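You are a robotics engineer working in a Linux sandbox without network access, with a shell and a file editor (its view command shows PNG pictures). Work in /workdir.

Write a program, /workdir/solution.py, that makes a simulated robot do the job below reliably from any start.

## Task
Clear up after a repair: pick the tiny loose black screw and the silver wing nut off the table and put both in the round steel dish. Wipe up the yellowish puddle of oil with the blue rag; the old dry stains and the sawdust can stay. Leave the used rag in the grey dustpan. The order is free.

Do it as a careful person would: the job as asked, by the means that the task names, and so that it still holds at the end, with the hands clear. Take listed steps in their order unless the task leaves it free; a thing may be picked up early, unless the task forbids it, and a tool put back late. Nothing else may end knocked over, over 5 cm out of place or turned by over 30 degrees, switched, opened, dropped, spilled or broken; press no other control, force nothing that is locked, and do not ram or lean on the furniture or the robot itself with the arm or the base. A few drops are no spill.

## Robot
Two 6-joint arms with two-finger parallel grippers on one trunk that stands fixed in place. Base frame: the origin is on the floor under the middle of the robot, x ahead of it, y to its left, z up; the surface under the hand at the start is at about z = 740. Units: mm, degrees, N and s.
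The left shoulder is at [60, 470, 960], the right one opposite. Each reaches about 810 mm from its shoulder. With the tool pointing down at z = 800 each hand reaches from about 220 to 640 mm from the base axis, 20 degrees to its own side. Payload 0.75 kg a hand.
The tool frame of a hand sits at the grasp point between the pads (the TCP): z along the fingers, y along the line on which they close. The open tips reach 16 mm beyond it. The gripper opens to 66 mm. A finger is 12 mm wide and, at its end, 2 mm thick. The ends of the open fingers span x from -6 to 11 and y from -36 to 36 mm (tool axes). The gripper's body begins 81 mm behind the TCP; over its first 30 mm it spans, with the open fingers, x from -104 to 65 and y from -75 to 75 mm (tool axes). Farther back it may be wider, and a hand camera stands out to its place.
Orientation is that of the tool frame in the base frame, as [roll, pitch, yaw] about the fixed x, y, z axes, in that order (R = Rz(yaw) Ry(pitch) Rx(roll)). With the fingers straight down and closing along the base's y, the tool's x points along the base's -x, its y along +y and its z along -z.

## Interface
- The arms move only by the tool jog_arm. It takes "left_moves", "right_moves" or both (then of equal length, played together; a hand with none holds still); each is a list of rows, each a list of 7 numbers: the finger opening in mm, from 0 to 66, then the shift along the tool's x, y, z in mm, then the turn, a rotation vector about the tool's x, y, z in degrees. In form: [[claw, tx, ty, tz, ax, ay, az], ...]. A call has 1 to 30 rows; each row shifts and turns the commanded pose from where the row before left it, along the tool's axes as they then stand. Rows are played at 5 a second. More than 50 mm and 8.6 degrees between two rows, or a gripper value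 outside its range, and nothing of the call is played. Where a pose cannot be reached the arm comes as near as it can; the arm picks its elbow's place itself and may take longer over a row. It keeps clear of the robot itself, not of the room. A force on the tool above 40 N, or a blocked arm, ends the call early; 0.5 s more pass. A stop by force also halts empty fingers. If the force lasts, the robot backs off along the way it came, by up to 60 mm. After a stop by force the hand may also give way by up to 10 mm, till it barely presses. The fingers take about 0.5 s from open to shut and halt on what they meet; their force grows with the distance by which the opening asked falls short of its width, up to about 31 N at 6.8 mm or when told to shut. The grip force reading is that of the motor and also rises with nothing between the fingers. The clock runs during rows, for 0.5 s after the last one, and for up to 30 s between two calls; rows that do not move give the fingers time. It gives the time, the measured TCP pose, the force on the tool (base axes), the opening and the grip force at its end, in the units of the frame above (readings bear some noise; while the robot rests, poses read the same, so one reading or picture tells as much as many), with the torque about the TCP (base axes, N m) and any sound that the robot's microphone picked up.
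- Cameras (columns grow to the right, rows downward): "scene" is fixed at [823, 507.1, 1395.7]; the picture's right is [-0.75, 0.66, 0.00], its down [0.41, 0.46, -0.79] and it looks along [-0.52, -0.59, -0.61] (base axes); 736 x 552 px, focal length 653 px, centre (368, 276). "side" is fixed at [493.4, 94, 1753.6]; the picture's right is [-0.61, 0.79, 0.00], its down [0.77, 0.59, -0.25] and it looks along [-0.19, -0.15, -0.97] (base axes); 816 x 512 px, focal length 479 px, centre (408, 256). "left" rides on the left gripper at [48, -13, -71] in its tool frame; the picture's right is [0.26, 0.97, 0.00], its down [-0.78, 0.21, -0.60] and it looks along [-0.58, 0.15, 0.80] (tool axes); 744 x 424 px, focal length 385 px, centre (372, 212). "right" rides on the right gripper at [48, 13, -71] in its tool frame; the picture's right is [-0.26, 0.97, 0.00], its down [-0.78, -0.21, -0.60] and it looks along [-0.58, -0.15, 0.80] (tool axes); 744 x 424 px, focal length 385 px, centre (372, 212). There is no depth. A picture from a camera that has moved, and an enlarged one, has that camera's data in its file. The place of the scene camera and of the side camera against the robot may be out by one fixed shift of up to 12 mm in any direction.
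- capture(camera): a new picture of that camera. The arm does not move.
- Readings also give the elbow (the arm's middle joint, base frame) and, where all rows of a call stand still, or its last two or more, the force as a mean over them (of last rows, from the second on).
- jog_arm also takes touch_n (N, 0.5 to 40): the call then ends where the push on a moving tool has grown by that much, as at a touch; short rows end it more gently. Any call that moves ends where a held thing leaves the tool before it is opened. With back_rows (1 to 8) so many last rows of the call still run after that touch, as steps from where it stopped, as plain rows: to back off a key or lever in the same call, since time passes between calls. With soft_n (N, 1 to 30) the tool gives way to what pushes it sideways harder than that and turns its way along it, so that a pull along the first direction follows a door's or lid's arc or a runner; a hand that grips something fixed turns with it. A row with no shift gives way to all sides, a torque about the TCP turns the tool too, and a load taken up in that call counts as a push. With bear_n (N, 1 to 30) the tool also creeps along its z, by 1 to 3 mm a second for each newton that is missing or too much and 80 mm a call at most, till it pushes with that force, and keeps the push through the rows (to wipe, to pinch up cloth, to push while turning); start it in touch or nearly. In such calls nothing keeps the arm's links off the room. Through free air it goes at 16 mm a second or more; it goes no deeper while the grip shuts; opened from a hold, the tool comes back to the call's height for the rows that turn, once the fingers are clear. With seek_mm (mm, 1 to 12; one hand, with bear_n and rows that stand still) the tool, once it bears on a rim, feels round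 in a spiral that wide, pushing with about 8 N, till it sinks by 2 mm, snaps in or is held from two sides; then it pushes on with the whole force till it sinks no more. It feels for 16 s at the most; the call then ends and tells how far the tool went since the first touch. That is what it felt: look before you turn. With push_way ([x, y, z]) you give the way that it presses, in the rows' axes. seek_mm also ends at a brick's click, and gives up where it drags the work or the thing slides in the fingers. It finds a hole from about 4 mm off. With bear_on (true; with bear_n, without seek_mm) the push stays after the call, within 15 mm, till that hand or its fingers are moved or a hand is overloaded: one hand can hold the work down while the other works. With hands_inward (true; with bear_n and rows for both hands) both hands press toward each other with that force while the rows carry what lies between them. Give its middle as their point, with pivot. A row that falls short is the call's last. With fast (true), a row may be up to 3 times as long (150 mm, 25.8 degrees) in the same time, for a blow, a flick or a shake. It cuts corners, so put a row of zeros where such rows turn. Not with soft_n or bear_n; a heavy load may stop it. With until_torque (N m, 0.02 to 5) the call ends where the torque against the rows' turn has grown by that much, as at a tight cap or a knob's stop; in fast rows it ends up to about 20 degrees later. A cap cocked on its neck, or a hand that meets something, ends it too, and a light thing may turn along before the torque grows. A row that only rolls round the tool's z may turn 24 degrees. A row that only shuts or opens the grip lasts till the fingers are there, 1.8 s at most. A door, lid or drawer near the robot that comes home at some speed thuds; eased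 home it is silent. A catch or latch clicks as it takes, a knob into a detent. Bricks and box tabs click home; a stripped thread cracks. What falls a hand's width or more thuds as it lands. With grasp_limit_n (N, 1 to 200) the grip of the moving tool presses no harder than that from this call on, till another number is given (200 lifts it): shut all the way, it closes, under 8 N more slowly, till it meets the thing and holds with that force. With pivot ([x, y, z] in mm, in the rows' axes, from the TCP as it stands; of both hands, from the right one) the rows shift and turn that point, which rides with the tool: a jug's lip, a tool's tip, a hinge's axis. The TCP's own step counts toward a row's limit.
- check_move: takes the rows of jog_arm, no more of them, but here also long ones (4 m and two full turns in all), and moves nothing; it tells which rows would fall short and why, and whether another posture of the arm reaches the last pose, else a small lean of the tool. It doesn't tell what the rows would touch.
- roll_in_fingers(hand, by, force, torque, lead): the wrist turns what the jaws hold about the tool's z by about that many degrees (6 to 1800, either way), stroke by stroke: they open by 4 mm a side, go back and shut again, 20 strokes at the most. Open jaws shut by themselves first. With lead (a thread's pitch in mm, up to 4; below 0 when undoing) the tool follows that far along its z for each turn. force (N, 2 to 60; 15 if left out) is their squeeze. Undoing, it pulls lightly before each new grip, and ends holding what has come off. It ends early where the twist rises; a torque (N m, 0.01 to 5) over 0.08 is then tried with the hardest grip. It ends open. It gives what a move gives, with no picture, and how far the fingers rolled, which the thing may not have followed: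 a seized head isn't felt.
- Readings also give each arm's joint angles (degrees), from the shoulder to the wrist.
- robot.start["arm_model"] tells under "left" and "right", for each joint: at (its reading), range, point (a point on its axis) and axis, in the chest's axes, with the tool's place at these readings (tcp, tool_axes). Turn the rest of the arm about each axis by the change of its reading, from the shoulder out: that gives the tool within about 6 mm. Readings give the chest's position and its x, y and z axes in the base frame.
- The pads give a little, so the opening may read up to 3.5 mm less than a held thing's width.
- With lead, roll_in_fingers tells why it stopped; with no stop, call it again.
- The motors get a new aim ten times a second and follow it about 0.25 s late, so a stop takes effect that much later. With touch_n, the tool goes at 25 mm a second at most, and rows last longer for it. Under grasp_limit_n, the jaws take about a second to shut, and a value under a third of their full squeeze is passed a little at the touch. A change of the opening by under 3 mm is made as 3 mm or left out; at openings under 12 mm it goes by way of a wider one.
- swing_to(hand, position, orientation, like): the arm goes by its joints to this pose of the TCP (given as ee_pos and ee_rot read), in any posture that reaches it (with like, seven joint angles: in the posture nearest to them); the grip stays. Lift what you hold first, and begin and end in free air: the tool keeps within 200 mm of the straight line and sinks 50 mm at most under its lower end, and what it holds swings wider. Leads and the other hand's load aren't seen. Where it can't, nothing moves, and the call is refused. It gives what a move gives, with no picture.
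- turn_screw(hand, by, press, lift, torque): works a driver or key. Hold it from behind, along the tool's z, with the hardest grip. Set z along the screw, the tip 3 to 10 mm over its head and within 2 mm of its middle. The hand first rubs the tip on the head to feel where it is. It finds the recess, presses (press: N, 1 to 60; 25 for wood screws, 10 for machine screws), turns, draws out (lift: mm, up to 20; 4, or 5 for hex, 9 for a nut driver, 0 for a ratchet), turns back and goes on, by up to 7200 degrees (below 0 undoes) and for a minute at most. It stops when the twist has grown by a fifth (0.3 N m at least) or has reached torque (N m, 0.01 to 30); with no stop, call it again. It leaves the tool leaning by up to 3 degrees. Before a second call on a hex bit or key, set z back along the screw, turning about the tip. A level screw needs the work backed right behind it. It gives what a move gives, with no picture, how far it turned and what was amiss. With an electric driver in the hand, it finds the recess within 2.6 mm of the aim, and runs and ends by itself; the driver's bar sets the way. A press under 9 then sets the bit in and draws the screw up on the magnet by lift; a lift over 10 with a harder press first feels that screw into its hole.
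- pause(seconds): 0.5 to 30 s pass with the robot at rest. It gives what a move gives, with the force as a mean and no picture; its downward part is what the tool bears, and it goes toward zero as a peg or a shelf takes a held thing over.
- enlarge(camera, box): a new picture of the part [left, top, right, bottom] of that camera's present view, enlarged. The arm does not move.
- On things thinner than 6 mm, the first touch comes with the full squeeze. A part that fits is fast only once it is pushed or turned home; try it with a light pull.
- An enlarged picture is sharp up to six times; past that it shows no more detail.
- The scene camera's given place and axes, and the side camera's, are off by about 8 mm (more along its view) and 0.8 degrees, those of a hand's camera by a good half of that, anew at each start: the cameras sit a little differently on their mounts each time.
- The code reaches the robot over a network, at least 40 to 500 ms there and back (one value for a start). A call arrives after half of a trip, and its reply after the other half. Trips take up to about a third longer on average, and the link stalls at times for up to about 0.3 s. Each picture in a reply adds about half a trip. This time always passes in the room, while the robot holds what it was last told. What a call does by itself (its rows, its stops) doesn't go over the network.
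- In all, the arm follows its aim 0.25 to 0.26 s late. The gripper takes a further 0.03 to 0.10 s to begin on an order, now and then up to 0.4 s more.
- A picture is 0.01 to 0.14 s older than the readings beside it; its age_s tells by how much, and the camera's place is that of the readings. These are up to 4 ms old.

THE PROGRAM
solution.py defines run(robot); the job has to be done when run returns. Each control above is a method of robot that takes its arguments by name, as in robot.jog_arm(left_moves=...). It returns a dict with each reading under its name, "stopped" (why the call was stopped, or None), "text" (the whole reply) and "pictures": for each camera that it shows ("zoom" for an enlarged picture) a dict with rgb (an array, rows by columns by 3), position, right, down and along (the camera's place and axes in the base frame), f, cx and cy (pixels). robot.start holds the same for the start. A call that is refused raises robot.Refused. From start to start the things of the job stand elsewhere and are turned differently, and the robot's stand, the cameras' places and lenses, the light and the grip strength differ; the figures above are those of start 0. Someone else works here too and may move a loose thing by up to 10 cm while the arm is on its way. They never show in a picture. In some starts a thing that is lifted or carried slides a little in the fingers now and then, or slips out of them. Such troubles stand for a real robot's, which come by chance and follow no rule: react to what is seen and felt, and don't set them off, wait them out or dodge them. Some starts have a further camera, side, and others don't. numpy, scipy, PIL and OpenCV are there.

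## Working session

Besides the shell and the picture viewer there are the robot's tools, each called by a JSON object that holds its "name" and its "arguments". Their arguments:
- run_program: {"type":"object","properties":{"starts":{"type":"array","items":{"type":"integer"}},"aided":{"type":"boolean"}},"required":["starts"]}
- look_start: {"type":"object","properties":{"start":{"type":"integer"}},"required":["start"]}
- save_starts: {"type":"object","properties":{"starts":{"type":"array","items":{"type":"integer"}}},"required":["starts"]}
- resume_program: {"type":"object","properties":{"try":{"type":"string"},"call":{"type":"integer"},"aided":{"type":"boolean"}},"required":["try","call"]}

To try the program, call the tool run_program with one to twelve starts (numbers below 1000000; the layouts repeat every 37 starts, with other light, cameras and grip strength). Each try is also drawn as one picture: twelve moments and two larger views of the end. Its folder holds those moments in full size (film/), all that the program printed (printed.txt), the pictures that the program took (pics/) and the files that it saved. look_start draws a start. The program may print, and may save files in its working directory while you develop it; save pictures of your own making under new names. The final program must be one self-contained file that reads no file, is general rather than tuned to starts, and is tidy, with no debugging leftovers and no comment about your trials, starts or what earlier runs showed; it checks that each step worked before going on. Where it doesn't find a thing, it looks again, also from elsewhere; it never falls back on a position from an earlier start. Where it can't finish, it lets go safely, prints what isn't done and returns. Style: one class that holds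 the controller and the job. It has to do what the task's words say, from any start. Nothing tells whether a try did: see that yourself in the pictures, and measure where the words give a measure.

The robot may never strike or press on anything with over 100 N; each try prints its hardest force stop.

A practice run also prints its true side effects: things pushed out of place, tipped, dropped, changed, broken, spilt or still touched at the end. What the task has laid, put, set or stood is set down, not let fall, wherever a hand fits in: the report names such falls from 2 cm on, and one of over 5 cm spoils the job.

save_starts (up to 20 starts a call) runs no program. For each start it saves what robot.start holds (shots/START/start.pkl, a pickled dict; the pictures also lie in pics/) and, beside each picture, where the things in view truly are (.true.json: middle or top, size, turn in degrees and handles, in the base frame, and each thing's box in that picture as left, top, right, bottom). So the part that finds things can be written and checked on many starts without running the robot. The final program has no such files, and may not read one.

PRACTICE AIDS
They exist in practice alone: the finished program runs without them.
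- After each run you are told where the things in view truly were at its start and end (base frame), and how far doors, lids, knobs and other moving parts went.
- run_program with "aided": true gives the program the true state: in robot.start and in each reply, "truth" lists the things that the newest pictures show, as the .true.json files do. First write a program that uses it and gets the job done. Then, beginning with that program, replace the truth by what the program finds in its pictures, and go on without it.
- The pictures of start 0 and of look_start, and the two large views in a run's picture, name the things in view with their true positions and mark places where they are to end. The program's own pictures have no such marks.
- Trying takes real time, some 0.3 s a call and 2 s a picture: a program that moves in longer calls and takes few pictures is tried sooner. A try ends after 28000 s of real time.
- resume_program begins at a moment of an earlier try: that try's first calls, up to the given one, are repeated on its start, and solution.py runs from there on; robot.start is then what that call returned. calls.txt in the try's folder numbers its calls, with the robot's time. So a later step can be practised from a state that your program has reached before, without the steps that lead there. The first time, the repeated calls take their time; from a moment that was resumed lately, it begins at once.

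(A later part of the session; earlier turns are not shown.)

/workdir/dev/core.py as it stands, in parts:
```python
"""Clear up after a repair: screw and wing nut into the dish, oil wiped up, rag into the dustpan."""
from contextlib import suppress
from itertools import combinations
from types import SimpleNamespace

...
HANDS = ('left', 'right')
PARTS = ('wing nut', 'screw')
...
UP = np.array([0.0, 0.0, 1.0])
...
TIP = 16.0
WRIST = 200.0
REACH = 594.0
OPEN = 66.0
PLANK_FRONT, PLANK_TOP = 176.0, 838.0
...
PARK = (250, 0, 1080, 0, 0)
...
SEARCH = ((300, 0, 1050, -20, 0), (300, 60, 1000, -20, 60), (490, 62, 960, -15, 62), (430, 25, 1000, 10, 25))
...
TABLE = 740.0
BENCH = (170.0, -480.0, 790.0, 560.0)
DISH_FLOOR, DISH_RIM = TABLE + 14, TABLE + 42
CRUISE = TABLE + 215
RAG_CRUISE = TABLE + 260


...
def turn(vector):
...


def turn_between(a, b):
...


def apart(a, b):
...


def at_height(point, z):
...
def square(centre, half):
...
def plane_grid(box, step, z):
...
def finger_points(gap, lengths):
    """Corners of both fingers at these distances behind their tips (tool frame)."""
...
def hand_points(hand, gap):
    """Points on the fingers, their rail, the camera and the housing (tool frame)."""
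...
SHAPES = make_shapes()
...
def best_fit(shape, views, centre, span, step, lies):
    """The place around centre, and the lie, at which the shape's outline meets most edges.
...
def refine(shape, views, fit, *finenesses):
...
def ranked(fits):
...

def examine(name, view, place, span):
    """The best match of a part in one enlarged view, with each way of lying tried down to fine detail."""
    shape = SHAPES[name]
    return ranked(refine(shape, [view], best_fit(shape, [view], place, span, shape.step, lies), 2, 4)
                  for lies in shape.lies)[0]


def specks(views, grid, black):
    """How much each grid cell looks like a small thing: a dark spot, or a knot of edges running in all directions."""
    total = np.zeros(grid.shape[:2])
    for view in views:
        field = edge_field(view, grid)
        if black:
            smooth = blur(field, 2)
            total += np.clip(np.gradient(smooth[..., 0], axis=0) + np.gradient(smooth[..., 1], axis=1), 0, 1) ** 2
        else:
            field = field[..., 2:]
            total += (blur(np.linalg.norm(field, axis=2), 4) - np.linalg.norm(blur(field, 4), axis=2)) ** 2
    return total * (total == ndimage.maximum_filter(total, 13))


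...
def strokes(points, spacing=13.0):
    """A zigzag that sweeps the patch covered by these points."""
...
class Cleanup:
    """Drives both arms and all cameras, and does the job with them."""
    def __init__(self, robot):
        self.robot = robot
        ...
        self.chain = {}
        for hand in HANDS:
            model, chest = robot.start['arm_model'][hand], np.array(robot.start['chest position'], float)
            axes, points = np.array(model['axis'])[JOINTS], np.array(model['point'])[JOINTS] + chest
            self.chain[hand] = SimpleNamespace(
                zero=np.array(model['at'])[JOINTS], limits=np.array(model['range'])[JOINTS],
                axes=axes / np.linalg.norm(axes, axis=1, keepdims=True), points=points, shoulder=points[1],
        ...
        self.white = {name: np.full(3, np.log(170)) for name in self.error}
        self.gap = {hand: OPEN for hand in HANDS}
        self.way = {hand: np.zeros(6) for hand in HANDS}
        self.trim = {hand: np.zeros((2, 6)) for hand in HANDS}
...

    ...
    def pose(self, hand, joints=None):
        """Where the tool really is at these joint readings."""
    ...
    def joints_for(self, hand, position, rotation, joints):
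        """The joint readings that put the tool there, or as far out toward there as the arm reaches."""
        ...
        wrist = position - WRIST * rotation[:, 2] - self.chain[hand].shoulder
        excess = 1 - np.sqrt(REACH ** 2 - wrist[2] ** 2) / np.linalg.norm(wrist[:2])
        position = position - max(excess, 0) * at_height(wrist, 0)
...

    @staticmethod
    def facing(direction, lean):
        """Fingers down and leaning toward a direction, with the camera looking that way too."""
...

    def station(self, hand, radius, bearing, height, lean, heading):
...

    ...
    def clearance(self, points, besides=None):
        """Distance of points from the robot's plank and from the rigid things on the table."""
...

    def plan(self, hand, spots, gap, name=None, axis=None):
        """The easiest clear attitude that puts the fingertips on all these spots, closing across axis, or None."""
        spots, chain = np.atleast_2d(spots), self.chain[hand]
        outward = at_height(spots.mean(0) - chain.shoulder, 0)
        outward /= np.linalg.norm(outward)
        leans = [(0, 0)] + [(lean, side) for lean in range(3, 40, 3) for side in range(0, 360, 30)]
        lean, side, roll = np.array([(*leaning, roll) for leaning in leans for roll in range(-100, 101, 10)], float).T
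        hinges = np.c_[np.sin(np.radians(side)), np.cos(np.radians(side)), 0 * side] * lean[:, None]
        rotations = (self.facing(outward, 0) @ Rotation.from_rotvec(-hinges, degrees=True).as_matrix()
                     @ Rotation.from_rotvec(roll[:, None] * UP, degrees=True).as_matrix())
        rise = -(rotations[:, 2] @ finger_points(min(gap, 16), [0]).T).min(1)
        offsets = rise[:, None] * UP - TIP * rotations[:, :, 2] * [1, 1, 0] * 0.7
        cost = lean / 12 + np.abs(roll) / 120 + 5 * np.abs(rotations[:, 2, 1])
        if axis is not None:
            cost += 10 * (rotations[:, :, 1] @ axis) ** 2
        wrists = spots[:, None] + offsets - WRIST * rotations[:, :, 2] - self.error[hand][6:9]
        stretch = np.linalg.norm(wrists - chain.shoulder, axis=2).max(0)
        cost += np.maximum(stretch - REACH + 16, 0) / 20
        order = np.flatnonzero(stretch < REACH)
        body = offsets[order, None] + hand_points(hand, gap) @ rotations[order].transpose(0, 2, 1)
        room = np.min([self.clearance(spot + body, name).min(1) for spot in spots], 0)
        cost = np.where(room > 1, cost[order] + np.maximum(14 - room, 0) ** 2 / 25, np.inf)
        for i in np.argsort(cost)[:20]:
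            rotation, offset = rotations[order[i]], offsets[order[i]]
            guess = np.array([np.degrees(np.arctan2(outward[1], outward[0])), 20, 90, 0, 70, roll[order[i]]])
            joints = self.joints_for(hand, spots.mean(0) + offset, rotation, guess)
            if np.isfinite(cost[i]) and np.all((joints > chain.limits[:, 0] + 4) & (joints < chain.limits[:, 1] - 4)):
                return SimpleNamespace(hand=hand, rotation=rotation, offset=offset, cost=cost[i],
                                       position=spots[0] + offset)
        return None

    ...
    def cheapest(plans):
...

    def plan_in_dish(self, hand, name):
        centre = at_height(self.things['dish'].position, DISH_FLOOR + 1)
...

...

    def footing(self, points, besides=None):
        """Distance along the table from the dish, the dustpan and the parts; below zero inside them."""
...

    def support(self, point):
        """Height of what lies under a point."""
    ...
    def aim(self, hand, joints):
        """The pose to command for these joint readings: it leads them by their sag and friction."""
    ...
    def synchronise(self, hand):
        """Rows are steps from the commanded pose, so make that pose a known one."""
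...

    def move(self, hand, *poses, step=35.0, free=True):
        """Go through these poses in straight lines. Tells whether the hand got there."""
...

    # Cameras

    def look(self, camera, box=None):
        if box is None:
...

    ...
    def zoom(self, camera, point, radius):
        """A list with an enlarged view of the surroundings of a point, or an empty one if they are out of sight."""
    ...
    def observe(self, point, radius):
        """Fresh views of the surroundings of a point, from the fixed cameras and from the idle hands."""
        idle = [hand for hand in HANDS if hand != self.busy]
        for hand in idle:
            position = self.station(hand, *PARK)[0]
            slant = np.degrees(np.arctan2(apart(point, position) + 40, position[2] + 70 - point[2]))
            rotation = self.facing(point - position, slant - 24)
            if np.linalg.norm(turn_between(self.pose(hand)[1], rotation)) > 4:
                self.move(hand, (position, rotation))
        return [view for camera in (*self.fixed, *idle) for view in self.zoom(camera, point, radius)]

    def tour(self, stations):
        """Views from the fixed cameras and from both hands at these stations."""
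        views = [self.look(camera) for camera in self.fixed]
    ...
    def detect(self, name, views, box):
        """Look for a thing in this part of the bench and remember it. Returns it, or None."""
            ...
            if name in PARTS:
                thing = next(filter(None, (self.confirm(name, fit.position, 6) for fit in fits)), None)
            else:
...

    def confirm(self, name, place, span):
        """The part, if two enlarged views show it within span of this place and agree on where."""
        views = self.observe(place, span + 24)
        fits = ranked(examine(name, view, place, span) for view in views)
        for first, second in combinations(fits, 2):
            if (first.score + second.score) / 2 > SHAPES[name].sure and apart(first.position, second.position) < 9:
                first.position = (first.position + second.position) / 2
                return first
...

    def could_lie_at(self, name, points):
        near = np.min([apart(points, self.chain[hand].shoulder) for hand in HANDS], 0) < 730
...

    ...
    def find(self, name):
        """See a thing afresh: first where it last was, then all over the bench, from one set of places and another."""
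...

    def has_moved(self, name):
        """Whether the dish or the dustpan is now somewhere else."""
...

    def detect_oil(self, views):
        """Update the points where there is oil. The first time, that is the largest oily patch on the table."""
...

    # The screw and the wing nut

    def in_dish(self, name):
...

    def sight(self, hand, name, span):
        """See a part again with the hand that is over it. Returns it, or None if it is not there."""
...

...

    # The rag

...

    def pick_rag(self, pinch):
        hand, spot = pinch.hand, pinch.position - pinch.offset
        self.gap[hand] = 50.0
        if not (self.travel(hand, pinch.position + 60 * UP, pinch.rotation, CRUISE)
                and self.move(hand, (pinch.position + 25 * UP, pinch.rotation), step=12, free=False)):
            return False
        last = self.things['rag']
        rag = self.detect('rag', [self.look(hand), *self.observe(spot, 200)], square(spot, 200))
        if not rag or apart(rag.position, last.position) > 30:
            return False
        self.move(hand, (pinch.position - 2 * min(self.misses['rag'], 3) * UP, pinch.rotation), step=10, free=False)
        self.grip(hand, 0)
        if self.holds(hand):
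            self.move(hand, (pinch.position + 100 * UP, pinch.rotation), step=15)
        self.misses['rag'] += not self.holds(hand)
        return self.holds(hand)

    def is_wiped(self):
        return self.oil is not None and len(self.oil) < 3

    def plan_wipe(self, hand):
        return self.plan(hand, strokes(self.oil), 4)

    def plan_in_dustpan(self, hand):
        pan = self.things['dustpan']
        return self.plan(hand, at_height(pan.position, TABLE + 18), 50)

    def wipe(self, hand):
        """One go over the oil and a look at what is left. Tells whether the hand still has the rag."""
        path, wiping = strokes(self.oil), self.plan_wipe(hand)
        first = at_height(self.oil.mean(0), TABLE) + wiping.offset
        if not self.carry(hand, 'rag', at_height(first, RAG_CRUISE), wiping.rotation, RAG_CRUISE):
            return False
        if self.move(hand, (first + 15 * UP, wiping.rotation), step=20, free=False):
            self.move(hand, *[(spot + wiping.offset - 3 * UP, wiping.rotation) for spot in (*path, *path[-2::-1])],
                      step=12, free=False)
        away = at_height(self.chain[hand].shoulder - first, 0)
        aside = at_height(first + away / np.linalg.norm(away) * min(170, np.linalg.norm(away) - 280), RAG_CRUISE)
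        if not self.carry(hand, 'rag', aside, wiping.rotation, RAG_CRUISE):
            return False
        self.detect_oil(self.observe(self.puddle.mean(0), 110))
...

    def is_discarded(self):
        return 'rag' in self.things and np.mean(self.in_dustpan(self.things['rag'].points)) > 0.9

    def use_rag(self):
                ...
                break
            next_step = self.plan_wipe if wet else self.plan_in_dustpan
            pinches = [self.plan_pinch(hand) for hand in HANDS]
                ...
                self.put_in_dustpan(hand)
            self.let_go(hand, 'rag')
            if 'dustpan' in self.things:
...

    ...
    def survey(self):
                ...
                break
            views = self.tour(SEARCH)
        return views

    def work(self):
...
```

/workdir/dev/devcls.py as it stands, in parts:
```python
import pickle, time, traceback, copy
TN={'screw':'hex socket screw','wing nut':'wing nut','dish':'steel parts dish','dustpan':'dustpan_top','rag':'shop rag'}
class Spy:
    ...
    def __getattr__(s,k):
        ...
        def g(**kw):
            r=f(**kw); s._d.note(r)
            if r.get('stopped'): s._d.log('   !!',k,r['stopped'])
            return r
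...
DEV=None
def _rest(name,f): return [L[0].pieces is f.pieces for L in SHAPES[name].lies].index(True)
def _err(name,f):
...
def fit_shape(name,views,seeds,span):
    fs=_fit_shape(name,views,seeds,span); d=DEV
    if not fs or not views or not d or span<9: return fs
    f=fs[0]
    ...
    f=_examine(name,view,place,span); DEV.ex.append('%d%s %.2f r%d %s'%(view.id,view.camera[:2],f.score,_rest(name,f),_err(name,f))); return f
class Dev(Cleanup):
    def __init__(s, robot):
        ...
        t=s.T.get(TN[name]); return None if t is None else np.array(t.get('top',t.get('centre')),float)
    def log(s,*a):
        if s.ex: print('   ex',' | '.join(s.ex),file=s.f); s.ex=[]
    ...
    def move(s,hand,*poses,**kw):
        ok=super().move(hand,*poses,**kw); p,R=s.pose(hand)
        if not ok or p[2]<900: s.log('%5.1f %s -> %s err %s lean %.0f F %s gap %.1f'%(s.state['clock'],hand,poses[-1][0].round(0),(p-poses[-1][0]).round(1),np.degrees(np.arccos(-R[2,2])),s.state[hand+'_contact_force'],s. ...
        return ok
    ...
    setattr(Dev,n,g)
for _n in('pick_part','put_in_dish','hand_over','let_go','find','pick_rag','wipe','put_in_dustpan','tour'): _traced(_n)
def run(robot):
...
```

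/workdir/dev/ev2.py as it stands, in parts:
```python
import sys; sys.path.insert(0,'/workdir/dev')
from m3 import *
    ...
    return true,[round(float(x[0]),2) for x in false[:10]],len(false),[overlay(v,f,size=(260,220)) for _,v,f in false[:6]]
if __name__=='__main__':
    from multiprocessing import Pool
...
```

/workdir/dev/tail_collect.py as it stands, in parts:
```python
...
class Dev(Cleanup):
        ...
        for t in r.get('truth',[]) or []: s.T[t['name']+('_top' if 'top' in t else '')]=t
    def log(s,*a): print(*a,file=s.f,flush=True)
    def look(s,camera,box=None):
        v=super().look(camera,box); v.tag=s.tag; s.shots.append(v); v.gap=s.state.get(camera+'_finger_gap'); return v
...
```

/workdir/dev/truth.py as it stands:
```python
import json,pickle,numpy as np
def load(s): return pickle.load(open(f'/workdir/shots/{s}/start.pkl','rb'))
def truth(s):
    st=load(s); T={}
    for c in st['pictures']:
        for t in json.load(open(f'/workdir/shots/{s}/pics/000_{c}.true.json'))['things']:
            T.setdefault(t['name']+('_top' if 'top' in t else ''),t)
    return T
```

```bash
cd /workdir; export OMP_NUM_THREADS=1 OPENBLAS_NUM_THREADS=1; cp dev/core.py dev/core_v1.py; python - <<'E'
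s=open('dev/core.py').read()
def rep(a,b,n=1):
    global s
    assert s.count(a)==n,(s.count(a),a); s=s.replace(a,b)
def between(a,b,new):
    global s
    i=s.index(a); j=s.index(b,i); s=s[:i]+new+s[j:]
rep("REACH = 594.0","REACH, EASY_REACH = 584.0, 555.0")
rep("from itertools import combinations\n","")
between("def examine(","def specks(",'''def examine(name, views, place, span, like=None):
    """The best match of a part near a place, lying like an earlier match if one is given.

    Each enlarged view judges it in fine detail, with a little play for the view's own error.
    """
    shape, fits = SHAPES[name], []
    for lies in shape.lies:
        if like is None or like.pieces is lies[0].pieces:
            fit = refine(shape, views, best_fit(shape, views, place, span, shape.step, lies), 2)
            scores = np.sort([max(refine(shape, [view], fit, 2, 4).score, 0) for view in views])
            fit.merit, fit.score = np.sum(scores ** 2), scores[-2:].mean()
            fits.append(fit)
    return ranked(fits)[0]


''')
rep("        self.gap = {hand: OPEN for hand in HANDS}\n","        self.gap = dict.fromkeys(HANDS, OPEN)\n        self.reach = dict.fromkeys(HANDS, REACH)\n")
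rep("np.sqrt(REACH ** 2 - wrist[2] ** 2)","np.sqrt(self.reach[hand] ** 2 - wrist[2] ** 2)")
rep('''    @staticmethod
    def facing(''','''    def within_limits(self, hand, joints, margin):
        low, high = self.chain[hand].limits.T
        return np.all((joints > low + margin) & (joints < high - margin))

    @staticmethod
    def facing(''')
between("    def plan(self","    @staticmethod\n    def cheapest",'''    def plan(self, hand, spots, gap, name=None, axis=None):
        """The easiest clear attitude that puts the fingertips on all these spots, closing across axis, or None."""
        spots, chain = np.atleast_2d(spots), self.chain[hand]
        outward = at_height(spots.mean(0) - chain.shoulder, 0)
        leans = [(0, 0)] + [(lean, side) for lean in range(3, 46, 3) for side in range(0, 360, 15)]
        lean, side, roll = np.array([(*leaning, roll) for leaning in leans for roll in range(-80, 81, 10)], float).T
        hinges = np.c_[np.sin(np.radians(side)), np.cos(np.radians(side)), 0 * side] * lean[:, None]
        rotations = (self.facing(outward, 0) @ Rotation.from_rotvec(-hinges, degrees=True).as_matrix()
                     @ Rotation.from_rotvec(roll[:, None] * UP, degrees=True).as_matrix())
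        rise = -(rotations[:, 2] @ finger_points(gap, [0]).T).min(1)
        offsets = rise[:, None] * UP - TIP * rotations[:, :, 2] * [1, 1, 0] * 0.7
        wrists = spots[:, None] + offsets - WRIST * rotations[:, :, 2] - self.error[hand][6:9]
        stretch = np.linalg.norm(wrists - chain.shoulder, axis=2).max(0)
        uneven = np.abs(rotations[:, 2, 1])
        askew = 0 * lean if axis is None else np.abs(rotations[:, :, 1] @ axis)
        cost = lean / 12 + np.abs(roll) / 120 + 6 * uneven + 8 * askew ** 2 + np.maximum(stretch - EASY_REACH, 0) / 30
        order = np.flatnonzero((stretch < self.reach[hand]) & (uneven * gap < 3.5) & (askew < 0.6))
        body = offsets[order, None] + hand_points(hand, gap) @ rotations[order].transpose(0, 2, 1)
        room = np.min([self.clearance(spot + body, name).min(1) for spot in spots], 0)
        order, cost = order[room > 1], (cost[order] + np.maximum(14 - room, 0) ** 2 / 25)[room > 1]
        mirror = np.sign(chain.axes[0, 2])
        for cost, i in sorted(zip(cost, order))[:20]:
            guess = np.array([mirror * np.degrees(np.arctan2(outward[1], outward[0])), 20, 90, 0, 70, mirror * roll[i]])
            if self.within_limits(hand, self.joints_for(hand, spots.mean(0) + offsets[i], rotations[i], guess), 5):
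                return SimpleNamespace(hand=hand, rotation=rotations[i], offset=offsets[i], cost=cost,
                                       position=spots[0] + offsets[i])
        return None

''')
between("    def plan_in_dish(","    def footing(",'''    def easiest(self, grasps, next_step):
        """The best of these grasps, favouring a hand that can also do the next step."""
        return min(filter(None, grasps), key=lambda grasp: grasp.cost + (0 if next_step(grasp.hand) else 2.5),
                   default=None)

    def plan_in_dish(self, hand, name):
        centre = at_height(self.things['dish'].position, DISH_FLOOR)
        toward = self.facing(self.chain[hand].shoulder - centre, 0)
        spots = [centre - radius * (turn([0, 0, angle]) @ toward[:, 0])
                 for radius, angle in ((24, 90), (24, -90), (32, 42), (32, -42), (28, 135), (28, -135))]
        return self.cheapest(self.plan(hand, spot, RELEASE[name], name) for spot in spots)

    def plan_on_table(self, hand, name, shared):
        """A free place on the table to leave a thing at: a near one, or one that both hands reach."""
        spots = plane_grid(FREE_TABLE, 20, TABLE).reshape(-1, 3)
        free = np.minimum(self.footing(spots, name), spots[:, 0] - PLANK_FRONT - 30)
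        if name in PARTS and self.oil is not None and len(self.oil):
            free = np.minimum(free, apart(spots[:, None], self.oil).min(1) + 15)
        marks = [self.chain[h].shoulder for h in HANDS] if shared else [self.pose(hand)[0]]
        distance = np.max([apart(spots, mark) for mark in marks], 0)
        for spot in spots[np.argsort(distance - 4 * np.minimum(free, 90 if name == 'rag' else 60))[:12]]:
            plans = {h: self.plan(h, spot, RELEASE[name], name) for h in (HANDS if shared else [hand])}
            if all(plans.values()):
                return plans[hand]
        return None

''')
rep("DISH_FLOOR, DISH_RIM = TABLE + 14, TABLE + 42\nCRUISE = TABLE + 215\nRAG_CRUISE = TABLE + 260\n",
"""FREE_TABLE = (280.0, -400.0, 521.0, 161.0)
DISH_FLOOR, DISH_RIM = TABLE + 14, TABLE + 42
CRUISE = TABLE + 215
# For each thing that is carried: the height of the hand on the way, and the opening that lets it go.
CARRY = {'wing nut': DISH_RIM + 28, 'screw': DISH_RIM + 28, 'rag': TABLE + 260}
RELEASE = {'wing nut': 24, 'screw': 20, 'rag': 50}
""")
between("    def move(self","    # Cameras",'''    def jog(self, hand, rows):
        """Play these rows. Tells whether they all ran."""
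        for first in range(0, len(rows), 30):
            self.state = self.robot.jog_arm(**{hand + '_moves': np.array(rows[first:first + 30], float).tolist()})
            if self.state['stopped']:
                position, rotation = self.pose(hand)
                stretch = np.linalg.norm(position - WRIST * rotation[:, 2] - self.chain[hand].shoulder)
                if 'force' in self.state['stopped'] and stretch > EASY_REACH:
                    # In a nearly straight arm the joints' friction reads as a large force.
                    self.reach[hand] = min(self.reach[hand], stretch) - 4
                self.synchronise(hand)
                return False
        return True

    def move(self, hand, *poses, step=35.0, free=True):
        """Go through these poses in straight lines. Tells whether the hand got there."""
        path = [self.joints(hand)]
        origin, facing = self.pose(hand, path[0])
        for position, rotation in poses:
            swivel = turn_between(facing, rotation)
            count = int(max(np.linalg.norm(position - origin) / step, np.linalg.norm(swivel) / 6.5)) + 1
            for share in np.arange(1, count + 1) / count:
                path.append(self.joints_for(hand, origin + (position - origin) * share,
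                                            facing @ turn(swivel * share), path[-1]))
            origin, facing = position, rotation
        if not self.within_limits(hand, np.array(path[1:]), 1):
            return False
        rows = []
        for before, joints in zip(path, path[1:]):
            self.way[hand] = np.clip(self.way[hand] + (joints - before) / 0.08, -1, 1)
            (p0, r0), (p1, r1) = self.command[hand], self.aim(hand, joints)
            spin = turn_between(r0, r1)
            parts = int(max(np.linalg.norm(p1 - p0) / 48, np.linalg.norm(spin) / 8.3)) + 1
            rows += [[self.gap[hand], *((p1 - p0) @ r0 @ turn(spin * i / parts) / parts), *(spin / parts)]
                     for i in range(parts)]
            self.command[hand] = p1, r1
        if not self.jog(hand, rows):
            return False
        if np.linalg.norm(self.pose(hand)[0] - self.pose(hand, path[-1])[0]) > (12 if free else 25):
            self.synchronise(hand)
            return False
        if free:
            lag = np.clip(path[-1] - self.joints(hand), -0.5, 0.5) * [self.way[hand] == -1, self.way[hand] == 1]
            self.trim[hand] = np.clip(self.trim[hand] + 0.6 * lag, -1, 1)
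        return True

    def travel(self, hand, position, rotation, lowest, step=35.0):
        """Go up, across at the lowest clear height from lowest on, and down. The hand turns along with the arm."""
        origin, facing = self.pose(hand)
        shares = np.linspace(0, 1, 31)
        places = origin + (position - origin) * shares[:, None]
        frames = [self.facing(place - self.chain[hand].shoulder, 0) for place in places]
        own = frames[0].T @ facing
        swivel = turn_between(own, frames[-1].T @ rotation)
        rotations = [frame @ own @ turn(swivel * share) for frame, share in zip(frames, shares)]
        swept = places[:, None] * [1, 1, 0] + hand_points(hand, self.gap[hand]) @ np.transpose(rotations, (0, 2, 1))
        height = lowest
        while height < CRUISE and self.clearance(swept + height * UP).min() < 10:
            height += 4
        across = [(at_height(places[i], max(height, places[i, 2])), rotations[i]) for i in (0, 10, 20, 30)]
        return (self.move(hand, *across, step=step)
                and (position[2] >= height or self.move(hand, (position, rotation), step=step)))

    def touch_down(self, hand, place, depth, push):
        """From a little above a place, sink in short steps, to depth below it at most, till the hand pushes on something.

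        Returns the position that was last aimed at, or None if the hand was stopped.
        """
        free_force = np.clip(self.state[hand + '_contact_force'][2], 4, 7)
        for height in np.arange(4, -depth - 1, -2):
            if not self.move(hand, (place.position + height * UP, place.rotation), free=False):
                return None
            if self.state[hand + '_contact_force'][2] > free_force + push:
                break
        return place.position + height * UP

    def grip(self, hand, gap):
        self.gap[hand] = float(gap)
        for _ in range(2):
            if self.jog(hand, [[gap, 0, 0, 0, 0, 0, 0]] * 2):
                break

    def holds(self, hand):
        return self.gap[hand] == 0 and self.state[hand + '_finger_gap'] > 0.5

    def park(self, hand):
        """Take an empty hand up and out of the way."""
        for _ in range(3):
            position, rotation = self.pose(hand)
            if position[2] < CRUISE - 60:
                self.move(hand, (position + 45 * UP, rotation), step=12)
            self.gap[hand] = OPEN
            if self.travel(hand, *self.station(hand, *PARK), CRUISE):
                break
        self.synchronise(hand)
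        self.busy = None

''')
between("        for hand in idle:\n            position = self.station","        return [view for camera in (*self.fixed, *idle)",'''        for hand in idle:
            position = self.station(hand, *PARK)[0]
            ahead = point - position
            heading = turn([0, 0, np.clip(np.degrees(np.arctan2(ahead[1], ahead[0])), -75, 75)])[:, 0]
            upright = self.facing(heading, 0)
            sight = upright @ turn([0, -24, 0])[:, 2]
            rotation = Rotation.align_vectors([ahead + 40 * heading - 70 * UP], [sight])[0].as_matrix() @ upright
            if np.linalg.norm(turn_between(self.pose(hand)[1], rotation)) > 4:
                self.move(hand, (position, rotation))
''')
between("    def confirm(","    def could_lie_at(",'''    def confirm(self, name, place, span):
        """The part, if enlarged views show it within span of this place."""
        views = self.observe(place, span + 24)
        part = examine(name, views, place, span) if len(views) > 1 else None
        return part if part and part.score > SHAPES[name].sure else None

''')
rep("self.confirm(name, fit.position, 6)","self.confirm(name, fit.position, 9)")
between("    def sight(","    # The rag",'''    def sight(self, hand, name, span, like=None):
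        """See a part again with the hand that is over it. Tells whether it is there."""
        place = self.things[name].position
        views = self.zoom(hand, place, span + SHAPES[name].size)
        part = examine(name, views, place, span, like) if views else None
        if part and part.score > 0.8 * SHAPES[name].sure:
            self.things[name] = part
        return self.things[name] is part

    def plan_grasp(self, hand, name):
        return self.plan(hand, self.things[name].position, 30, name, self.things[name].axis)

    def pick_part(self, grasp, name):
        """Look at a part from close above, lower the fingers round it and lift it. Tells whether it came along."""
        hand = grasp.hand
        self.gap[hand] = 30.0
        if not (self.travel(hand, grasp.position + 80 * UP, grasp.rotation, CRUISE)
                and self.move(hand, (grasp.position + 32 * UP, grasp.rotation), step=12)
                and self.sight(hand, name, 9, self.things[name])):
            return False
        grasp = self.plan_grasp(hand, name) or grasp
        grasp.position = self.things[name].position + grasp.offset
        for _ in range(4):
            if not self.move(hand, *[(grasp.position + height * UP, grasp.rotation) for height in (36, 8)], step=8):
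                return False
            along, across, _ = (grasp.position - self.pose(hand)[0]) * [1, 1, 0] @ grasp.rotation
            if abs(along) < 2 and abs(across) < 3.5:
                break
        self.touch_down(hand, grasp, 4 + 2 * min(self.misses[name], 3), 3.5 + min(self.misses[name], 3))
        self.synchronise(hand)
        self.grip(hand, 0)
        if self.holds(hand):
            self.move(hand, (grasp.position + 25 * UP, grasp.rotation), step=8)
        self.misses[name] += not self.holds(hand)
        return self.holds(hand)

    def put_in_dish(self, hand, name):
        """Set the held part down in the dish, or for the other hand. Tells whether it is then seen in the dish."""
        for _ in range(3):
            place = self.carry(hand, name, lambda: self.plan_in_dish(hand, name))
            if not place:
                self.put_on_table(hand, name, shared=True)
                break
            if self.has_moved('dish') or not self.move(hand, (place.position + 10 * UP, place.rotation), step=10):
                continue
            if not self.has_moved('dish'):
                self.set_down(hand, name, place)
                return self.sight(hand, name, 12) and self.in_dish(name)
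        return False

    def stow_part(self, name):
        """Put a part in the dish, by way of the other hand if need be."""
        for _ in range(9):
            if name not in self.things or 'dish' not in self.things or self.in_dish(name):
                break
            grasp = self.easiest((self.plan_grasp(hand, name) for hand in HANDS),
                                 lambda hand: self.plan_in_dish(hand, name))
            if not grasp:
                break
            self.busy = grasp.hand
            seen = self.pick_part(grasp, name) and self.put_in_dish(grasp.hand, name)
            self.let_go(grasp.hand, name)
            if self.has_moved('dish') or not seen:
                part, released = self.things[name], self.in_dish(name)
                if not self.find(name) and released:
                    self.things[name] = part

''')
rep('''    # The screw and the wing nut
''','''    # Carrying

    def carry(self, hand, name, planner):
        """Take a held thing to above the place that the planner gives. Returns that place, or None."""
        for _ in range(4):
            place = self.holds(hand) and planner()
            if not place:
                break
            arrived = self.travel(hand, at_height(place.position, CARRY[name]), place.rotation, CARRY[name], step=25)
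            self.things[name].position = at_height(self.pose(hand)[0], TABLE)
            if arrived and self.holds(hand):
                return place
        return None

    def set_down(self, hand, name, place):
        """Lower the held thing till it stands, open the fingers and lift them off."""
        self.move(hand, (place.position + 9 * UP, place.rotation), step=12, free=False)
        self.touch_down(hand, place, 2, 3)
        self.synchronise(hand)
        spot = self.pose(hand)[0] - place.offset
        self.things[name].position = at_height(spot, self.support(spot))
        self.grip(hand, RELEASE[name])
        self.move(hand, (self.pose(hand)[0] + 30 * UP, place.rotation), step=10)

    def put_on_table(self, hand, name, shared):
        place = self.carry(hand, name, lambda: self.plan_on_table(hand, name, shared))
        if place:
            self.set_down(hand, name, place)

    def let_go(self, hand, name):
        """Set down on free table whatever the hand still holds, and take the hand away."""
        self.put_on_table(hand, name, shared=False)
        if self.gap[hand] == 0:
            self.grip(hand, RELEASE[name])
        self.park(hand)

    # The screw and the wing nut
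''')
between("    def pick_rag(","    def is_discarded(",'''    def pick_rag(self, pinch):
        """Pinch up a fold of the rag, if it still lies there. Tells whether it came along."""
        hand, spot = pinch.hand, pinch.position - pinch.offset
        self.gap[hand] = 50.0
        if not (self.travel(hand, pinch.position + 60 * UP, pinch.rotation, CRUISE)
                and self.move(hand, (pinch.position + 25 * UP, pinch.rotation), step=12, free=False)):
            return False
        last = self.things['rag']
        rag = self.detect('rag', [self.look(hand), *self.observe(spot, 200)], square(spot, 200))
        if not rag or apart(rag.position, last.position) > 30:
            return False
        self.move(hand, (pinch.position + 8 * UP, pinch.rotation), step=10, free=False)
        self.touch_down(hand, pinch, 2 + 2 * min(self.misses['rag'], 3), 3 + 2 * min(self.misses['rag'], 3))
        self.grip(hand, 0)
        if self.holds(hand):
            self.move(hand, (pinch.position + 100 * UP, pinch.rotation), step=15)
        self.misses['rag'] += not self.holds(hand)
        return self.holds(hand)

    def is_wiped(self):
        return self.oil is not None and len(self.oil) < 3

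    def plan_wipe(self, hand):
        return self.plan(hand, np.vstack([self.oil.mean(0), strokes(self.oil)]), 4)

    def plan_in_dustpan(self, hand):
        return self.plan(hand, at_height(self.things['dustpan'].position, TABLE + 18), RELEASE['rag'])

    def wipe(self, hand):
        """Press the rag on the oil, sweep it to and fro, lift it aside and see what is left."""
        wiping = self.carry(hand, 'rag', lambda: self.plan_wipe(hand))
        if not wiping:
            return
        pressed = None
        if self.move(hand, (wiping.position + 9 * UP, wiping.rotation), step=20, free=False):
            pressed = self.touch_down(hand, wiping, 4, 3)
        if pressed is not None:
            path = strokes(self.oil) + wiping.offset
            self.move(hand, *[(at_height(spot, pressed[2]), wiping.rotation) for spot in (*path, *path[-2::-1])],
                      step=12, free=False)
        self.things['rag'].position = at_height(self.pose(hand)[0], TABLE)
        inward = at_height(self.chain[hand].shoulder - wiping.position, 0)
        wiping.position += inward * min(170 / np.linalg.norm(inward), 1 - 280 / np.linalg.norm(inward))
        if self.carry(hand, 'rag', lambda: wiping):
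            self.detect_oil(self.observe(self.puddle.mean(0), 110))

    def put_in_dustpan(self, hand):
        """Set the rag down in the dustpan, or for the other hand."""
        for _ in range(3):
            place = self.carry(hand, 'rag', lambda: self.plan_in_dustpan(hand))
            if not place:
                return self.put_on_table(hand, 'rag', shared=True)
            if not self.has_moved('dustpan'):
                return self.set_down(hand, 'rag', place)

''')
between("            next_step = self.plan_wipe if wet","            self.let_go(hand, 'rag')",'''            pinch = self.easiest(map(self.plan_pinch, HANDS), self.plan_wipe if wet else self.plan_in_dustpan)
            if not pinch:
                break
            hand = self.busy = pinch.hand
            if self.pick_rag(pinch):
                while wet and self.holds(hand) and self.plan_wipe(hand):
                    self.wipe(hand)
                    wipes += 1
                    wet = not self.is_wiped() and wipes < 6
                if wet:
                    self.put_on_table(hand, 'rag', shared=True)
                elif 'dustpan' in self.things:
                    self.put_in_dustpan(hand)
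''')
rep('''        for hand in HANDS:
            self.synchronise(hand)
        for hand in HANDS:
            self.park(hand)
''','''        for hand in HANDS:
            self.synchronise(hand)
            self.park(hand)
''')
rep("            views = self.tour(SEARCH)\n        return views\n","            views = self.tour(SEARCH)\n")
open('dev/core.py','w').write(s)

s=open('dev/devcls.py').read()
between("def examine(","class Dev(",'''def examine(name,views,place,span,like=None):
    f=_examine(name,views,place,span,like); DEV.log('   ex %s v%d n%d %s -> %.2f r%d yaw %.0f d %s err %s'%(name,views[0].id,len(views),place.round(0),f.score,_rest(name,f),f.yaw,(f.position-place)[:2].round(0),_err(name,f))); return f
''')
between("    def log(s","    def look(","    def log(s,*a): print(*a,file=s.f,flush=True)\n")
rep("'hand_over','let_go'","'set_down','let_go'")
rep("s._d.log('   !!',k,r['stopped'])","s._d.log('   !!',k,r['stopped'][:110])")
rep("        if not ok or p[2]<900:","        if not ok or p[2]<830:")
rep("    def has_moved(","""    def touch_down(s,hand,place,depth,push):
        s.quiet=[]; r=super().touch_down(hand,place,depth,push); q=s.quiet; s.quiet=None
        s.log('%5.1f %s touch %s:'%(s.state['clock'],hand,place.position.round(0)),' '.join('%.1f/%.0fN'%(p[2]-place.position[2],F[2]) for p,F in q),'xy',(s.pose(hand)[0]-place.position)[:2].round(1),'F',s.state[hand+'_contact_force'],'' if r is not None else 'FAILED'); return r
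    def has_moved(""")
rep("        if not ok or p[2]<830:","        if getattr(s,'quiet',None) is not None: s.quiet.append((p,s.state[hand+'_contact_force']))\n        elif not ok or p[2]<830:")
rep("if not fs or not views or not d or span<9: return fs","if not fs or not views or not d or span<9 or (len(views)<5 and name not in PARTS): return fs")
open('dev/devcls.py','w').write(s)
E
cat > dev/feas.py <<'E'
import sys,time; sys.path.insert(0,'/workdir/dev')
from core import *
import truth
N=SimpleNamespace
def lean(p): return '  --   ' if not p else '%2.0f/%.1f'%(np.degrees(np.arccos(min(1,-p.rotation[2,2]))),p.cost)
def go(a):
    L,reach=a; T=truth.truth(L); c=Cleanup(N(start=truth.load(L))); c.reach=dict.fromkeys(HANDS,reach)
    g=lambda n:at_height(T[n].get('top',T[n].get('centre')),TABLE)
    if 'hex socket screw' not in T or 'wing nut' not in T: return '%d missing'%L
    c.things={'dish':N(position=g('steel parts dish')),'dustpan':N(position=g('dustpan_top'),yaw=T['dustpan_top']['yaw']),'screw':N(position=g('hex socket screw'),axis=None),'wing nut':N(position=g('wing nut'),axis=turn([0,0,T['wing nut']['yaw']])[:,0])}
    o='%2d dish %s'%(L,c.things['dish'].position[:2].astype(int))
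    for n in PARTS:
        G=[c.plan_grasp(h,n) for h in HANDS]; P=[c.plan_in_dish(h,n) for h in HANDS]
        o+=' | %s %s %s > %s %s'%(n[:2],*map(lean,G),*map(lean,P)); e=c.easiest(G,lambda h:P[HANDS.index(h)])
        p=(e and P[HANDS.index(e.hand)]) or c.cheapest(P)
        if p: c.things[n].position=p.position-p.offset
        if not(e and p): o+=' XXX'
    return o+' | pan %s %s'%tuple(lean(c.plan_in_dustpan(h)) for h in HANDS)
if __name__=='__main__':
    from multiprocessing import Pool
    for o in Pool(2).imap(go,[(L,float(sys.argv[1])) for L in range(37)]): print(o)
E
time python dev/feas.py 584
```

```text
 0 dish [ 620 -126] | wi   --     0/0.2 >   --    30/3.1 | sc   --     0/0.0 >   --    21/3.2 | pan  0/0.0 36/6.2
 1 dish [594  54] | wi 21/3.4 21/2.3 > 27/4.1   --    | sc 33/2.9  0/0.0 > 27/4.2   --    | pan  0/0.0   --   
 2 dish [507  18] | wi 27/2.6  0/0.3 > 15/2.3 30/3.2 | sc 27/2.7  0/0.0 > 15/2.3 27/3.4 | pan  0/0.0   --   
 3 dish [552 -73] | wi 33/4.5  9/2.8 >   --    15/2.2 | sc   --     0/0.6 >   --     9/2.1 | pan  0/0.0   --   
 4 dish [627  67] | wi   --     0/0.2 > 33/5.6   --    | sc 42/3.6  0/0.0 > 36/5.3   --    | pan  0/0.0   --   
 5 dish [507 -26] | wi 45/4.2  0/0.7 > 30/3.4 15/2.1 | sc   --     0/0.0 > 27/4.3  9/2.1 | pan  0/0.0   --   
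 6 dish [ 582 -126] | wi 27/2.6  0/0.8 >   --     6/1.9 | sc   --     0/0.0 >   --    18/2.2 | pan  0/0.0   --   
 7 dish [534 -18] | wi 24/3.7  0/0.5 > 30/4.4 30/3.0 | sc   --    12/1.3 > 30/4.4 21/3.1 | pan  0/0.0   --   
 8 dish [509  13] | wi 45/8.2  0/0.4 > 30/2.5 30/3.1 | sc   --     0/0.0 > 12/2.5 27/3.3 | pan  0/0.0   --   
 9 dish [642  76] | wi   --    30/3.1 > 36/6.6   --    | sc   --     0/0.0 > 39/5.8   --    | pan  0/0.0   --   
10 dish [530  50] | wi  0/1.5 15/1.7 > 15/2.1 36/6.5 | sc 42/3.7  0/0.0 >  9/2.1   --    | pan  0/0.0   --   
11 dish [495  39] | wi   --    18/1.9 >  3/1.5 30/3.7 | sc   --     0/0.0 >  3/1.4 27/4.0 | pan  0/0.0   --   
12 dish [493 -60] | wi 27/2.5  0/0.5 > 30/4.5  0/0.9 | sc   --     0/0.0 > 30/4.6  3/1.3 | pan  0/0.0   --   
13 dish [534  -6] | wi   --     0/0.3 > 30/3.8 30/3.3 | sc   --     0/0.0 > 30/3.8 27/3.5 | pan  0/0.0   --   
14 dish [ 459 -109] | wi 15/6.0 12/2.2 > 36/6.6  0/0.0 | sc 45/4.7 12/1.7 > 42/6.4  0/0.0 | pan  0/0.0   --   
15 dish [544  -4] | wi   --     0/0.9 > 27/4.2 30/3.8 | sc   --     0/0.6 > 36/6.3 27/4.1 | pan  0/0.0   --   
16 dish [569  60] | wi 30/3.6  0/0.6 > 30/2.9   --    | sc 21/1.8  0/0.0 > 21/3.1   --    | pan  0/0.0   --   
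17 dish [ 651 -120] | wi   --     0/0.2 >   --    30/4.8 | sc   --     0/0.0 >   --    33/4.8 | pan  0/0.0   --   
18 dish [628  88] | wi 30/3.7 12/1.4 > 30/4.5   --    | sc 27/2.7  0/0.1 > 30/4.5   --    | pan  0/0.0   --   
19 dish [470 -11] | wi 24/4.4  0/0.7 > 15/2.2  3/1.6 | sc   --     0/0.0 >  9/2.1  9/1.9 | pan  0/0.0   --   
20 missing
21 dish [536 -94] | wi 21/5.7  3/0.9 >   --     0/1.3 | sc   --    12/1.6 >   --     3/1.6 | pan  0/0.0   --   
22 missing
23 dish [527  18] | wi   --     3/2.1 > 30/2.8 27/4.0 | sc   --     0/0.0 > 15/3.0 27/4.2 | pan  0/0.0   --   
24 dish [595 -63] | wi   --     0/0.5 >   --    27/3.9 | sc   --     3/0.9 >   --    27/4.1 | pan  0/0.0   --   
25 dish [551  18] | wi   --     0/1.1 > 30/3.4 33/5.5 | sc   --     0/0.0 > 27/4.2 36/5.2 | pan  0/0.0   --   
26 dish [602 -89] | wi   --     0/0.7 >   --    30/3.2 | sc   --     0/0.0 >   --    27/3.4 | pan  0/0.0   --   
27 dish [490  24] | wi 30/5.7  0/0.1 >  6/1.7 30/3.0 | sc   --     0/0.0 >  6/1.7 21/3.1 | pan  0/0.0   --   
28 dish [612  31] | wi 33/5.8  0/0.1 > 42/7.1   --    | sc   --     0/0.0 > 42/6.1   --    | pan  0/0.0   --   
29 dish [618 -94] | wi   --     0/1.5 >   --    27/3.9 | sc   --    21/2.3 >   --    27/4.1 | pan  0/0.0   --   
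30 dish [567  29] | wi 21/2.1  0/0.7 > 27/3.9 45/7.9 | sc 30/2.7  0/0.0 > 27/4.3 45/7.6 | pan  0/0.0   --   
31 dish [583 -68] | wi 30/3.1  0/0.9 >   --    30/3.1 | sc   --     0/0.0 >   --    27/3.3 | pan  0/0.0   --   
32 dish [587 -20] | wi   --    15/1.7 > 45/10.7 33/5.5 | sc   --     0/0.0 >   --    36/5.2 | pan  0/0.0   --   
33 missing
34 dish [544 -35] | wi   --     0/0.4 > 36/6.5 30/2.9 | sc   --     0/0.0 > 39/5.7 21/3.0 | pan  0/0.0   --   
35 dish [581 -39] | wi 30/6.6  6/0.8 >   --    33/4.1 | sc 42/3.9  0/0.0 >   --    30/4.2 | pan  0/0.0   --   
36 dish [574 -61] | wi 24/2.6  0/1.3 >   --    30/3.1 | sc   --     0/0.0 >   --    21/3.2 | pan  0/0.0   --   
real	0m5.759s
user	0m9.284s
sys	0m0.894s
```

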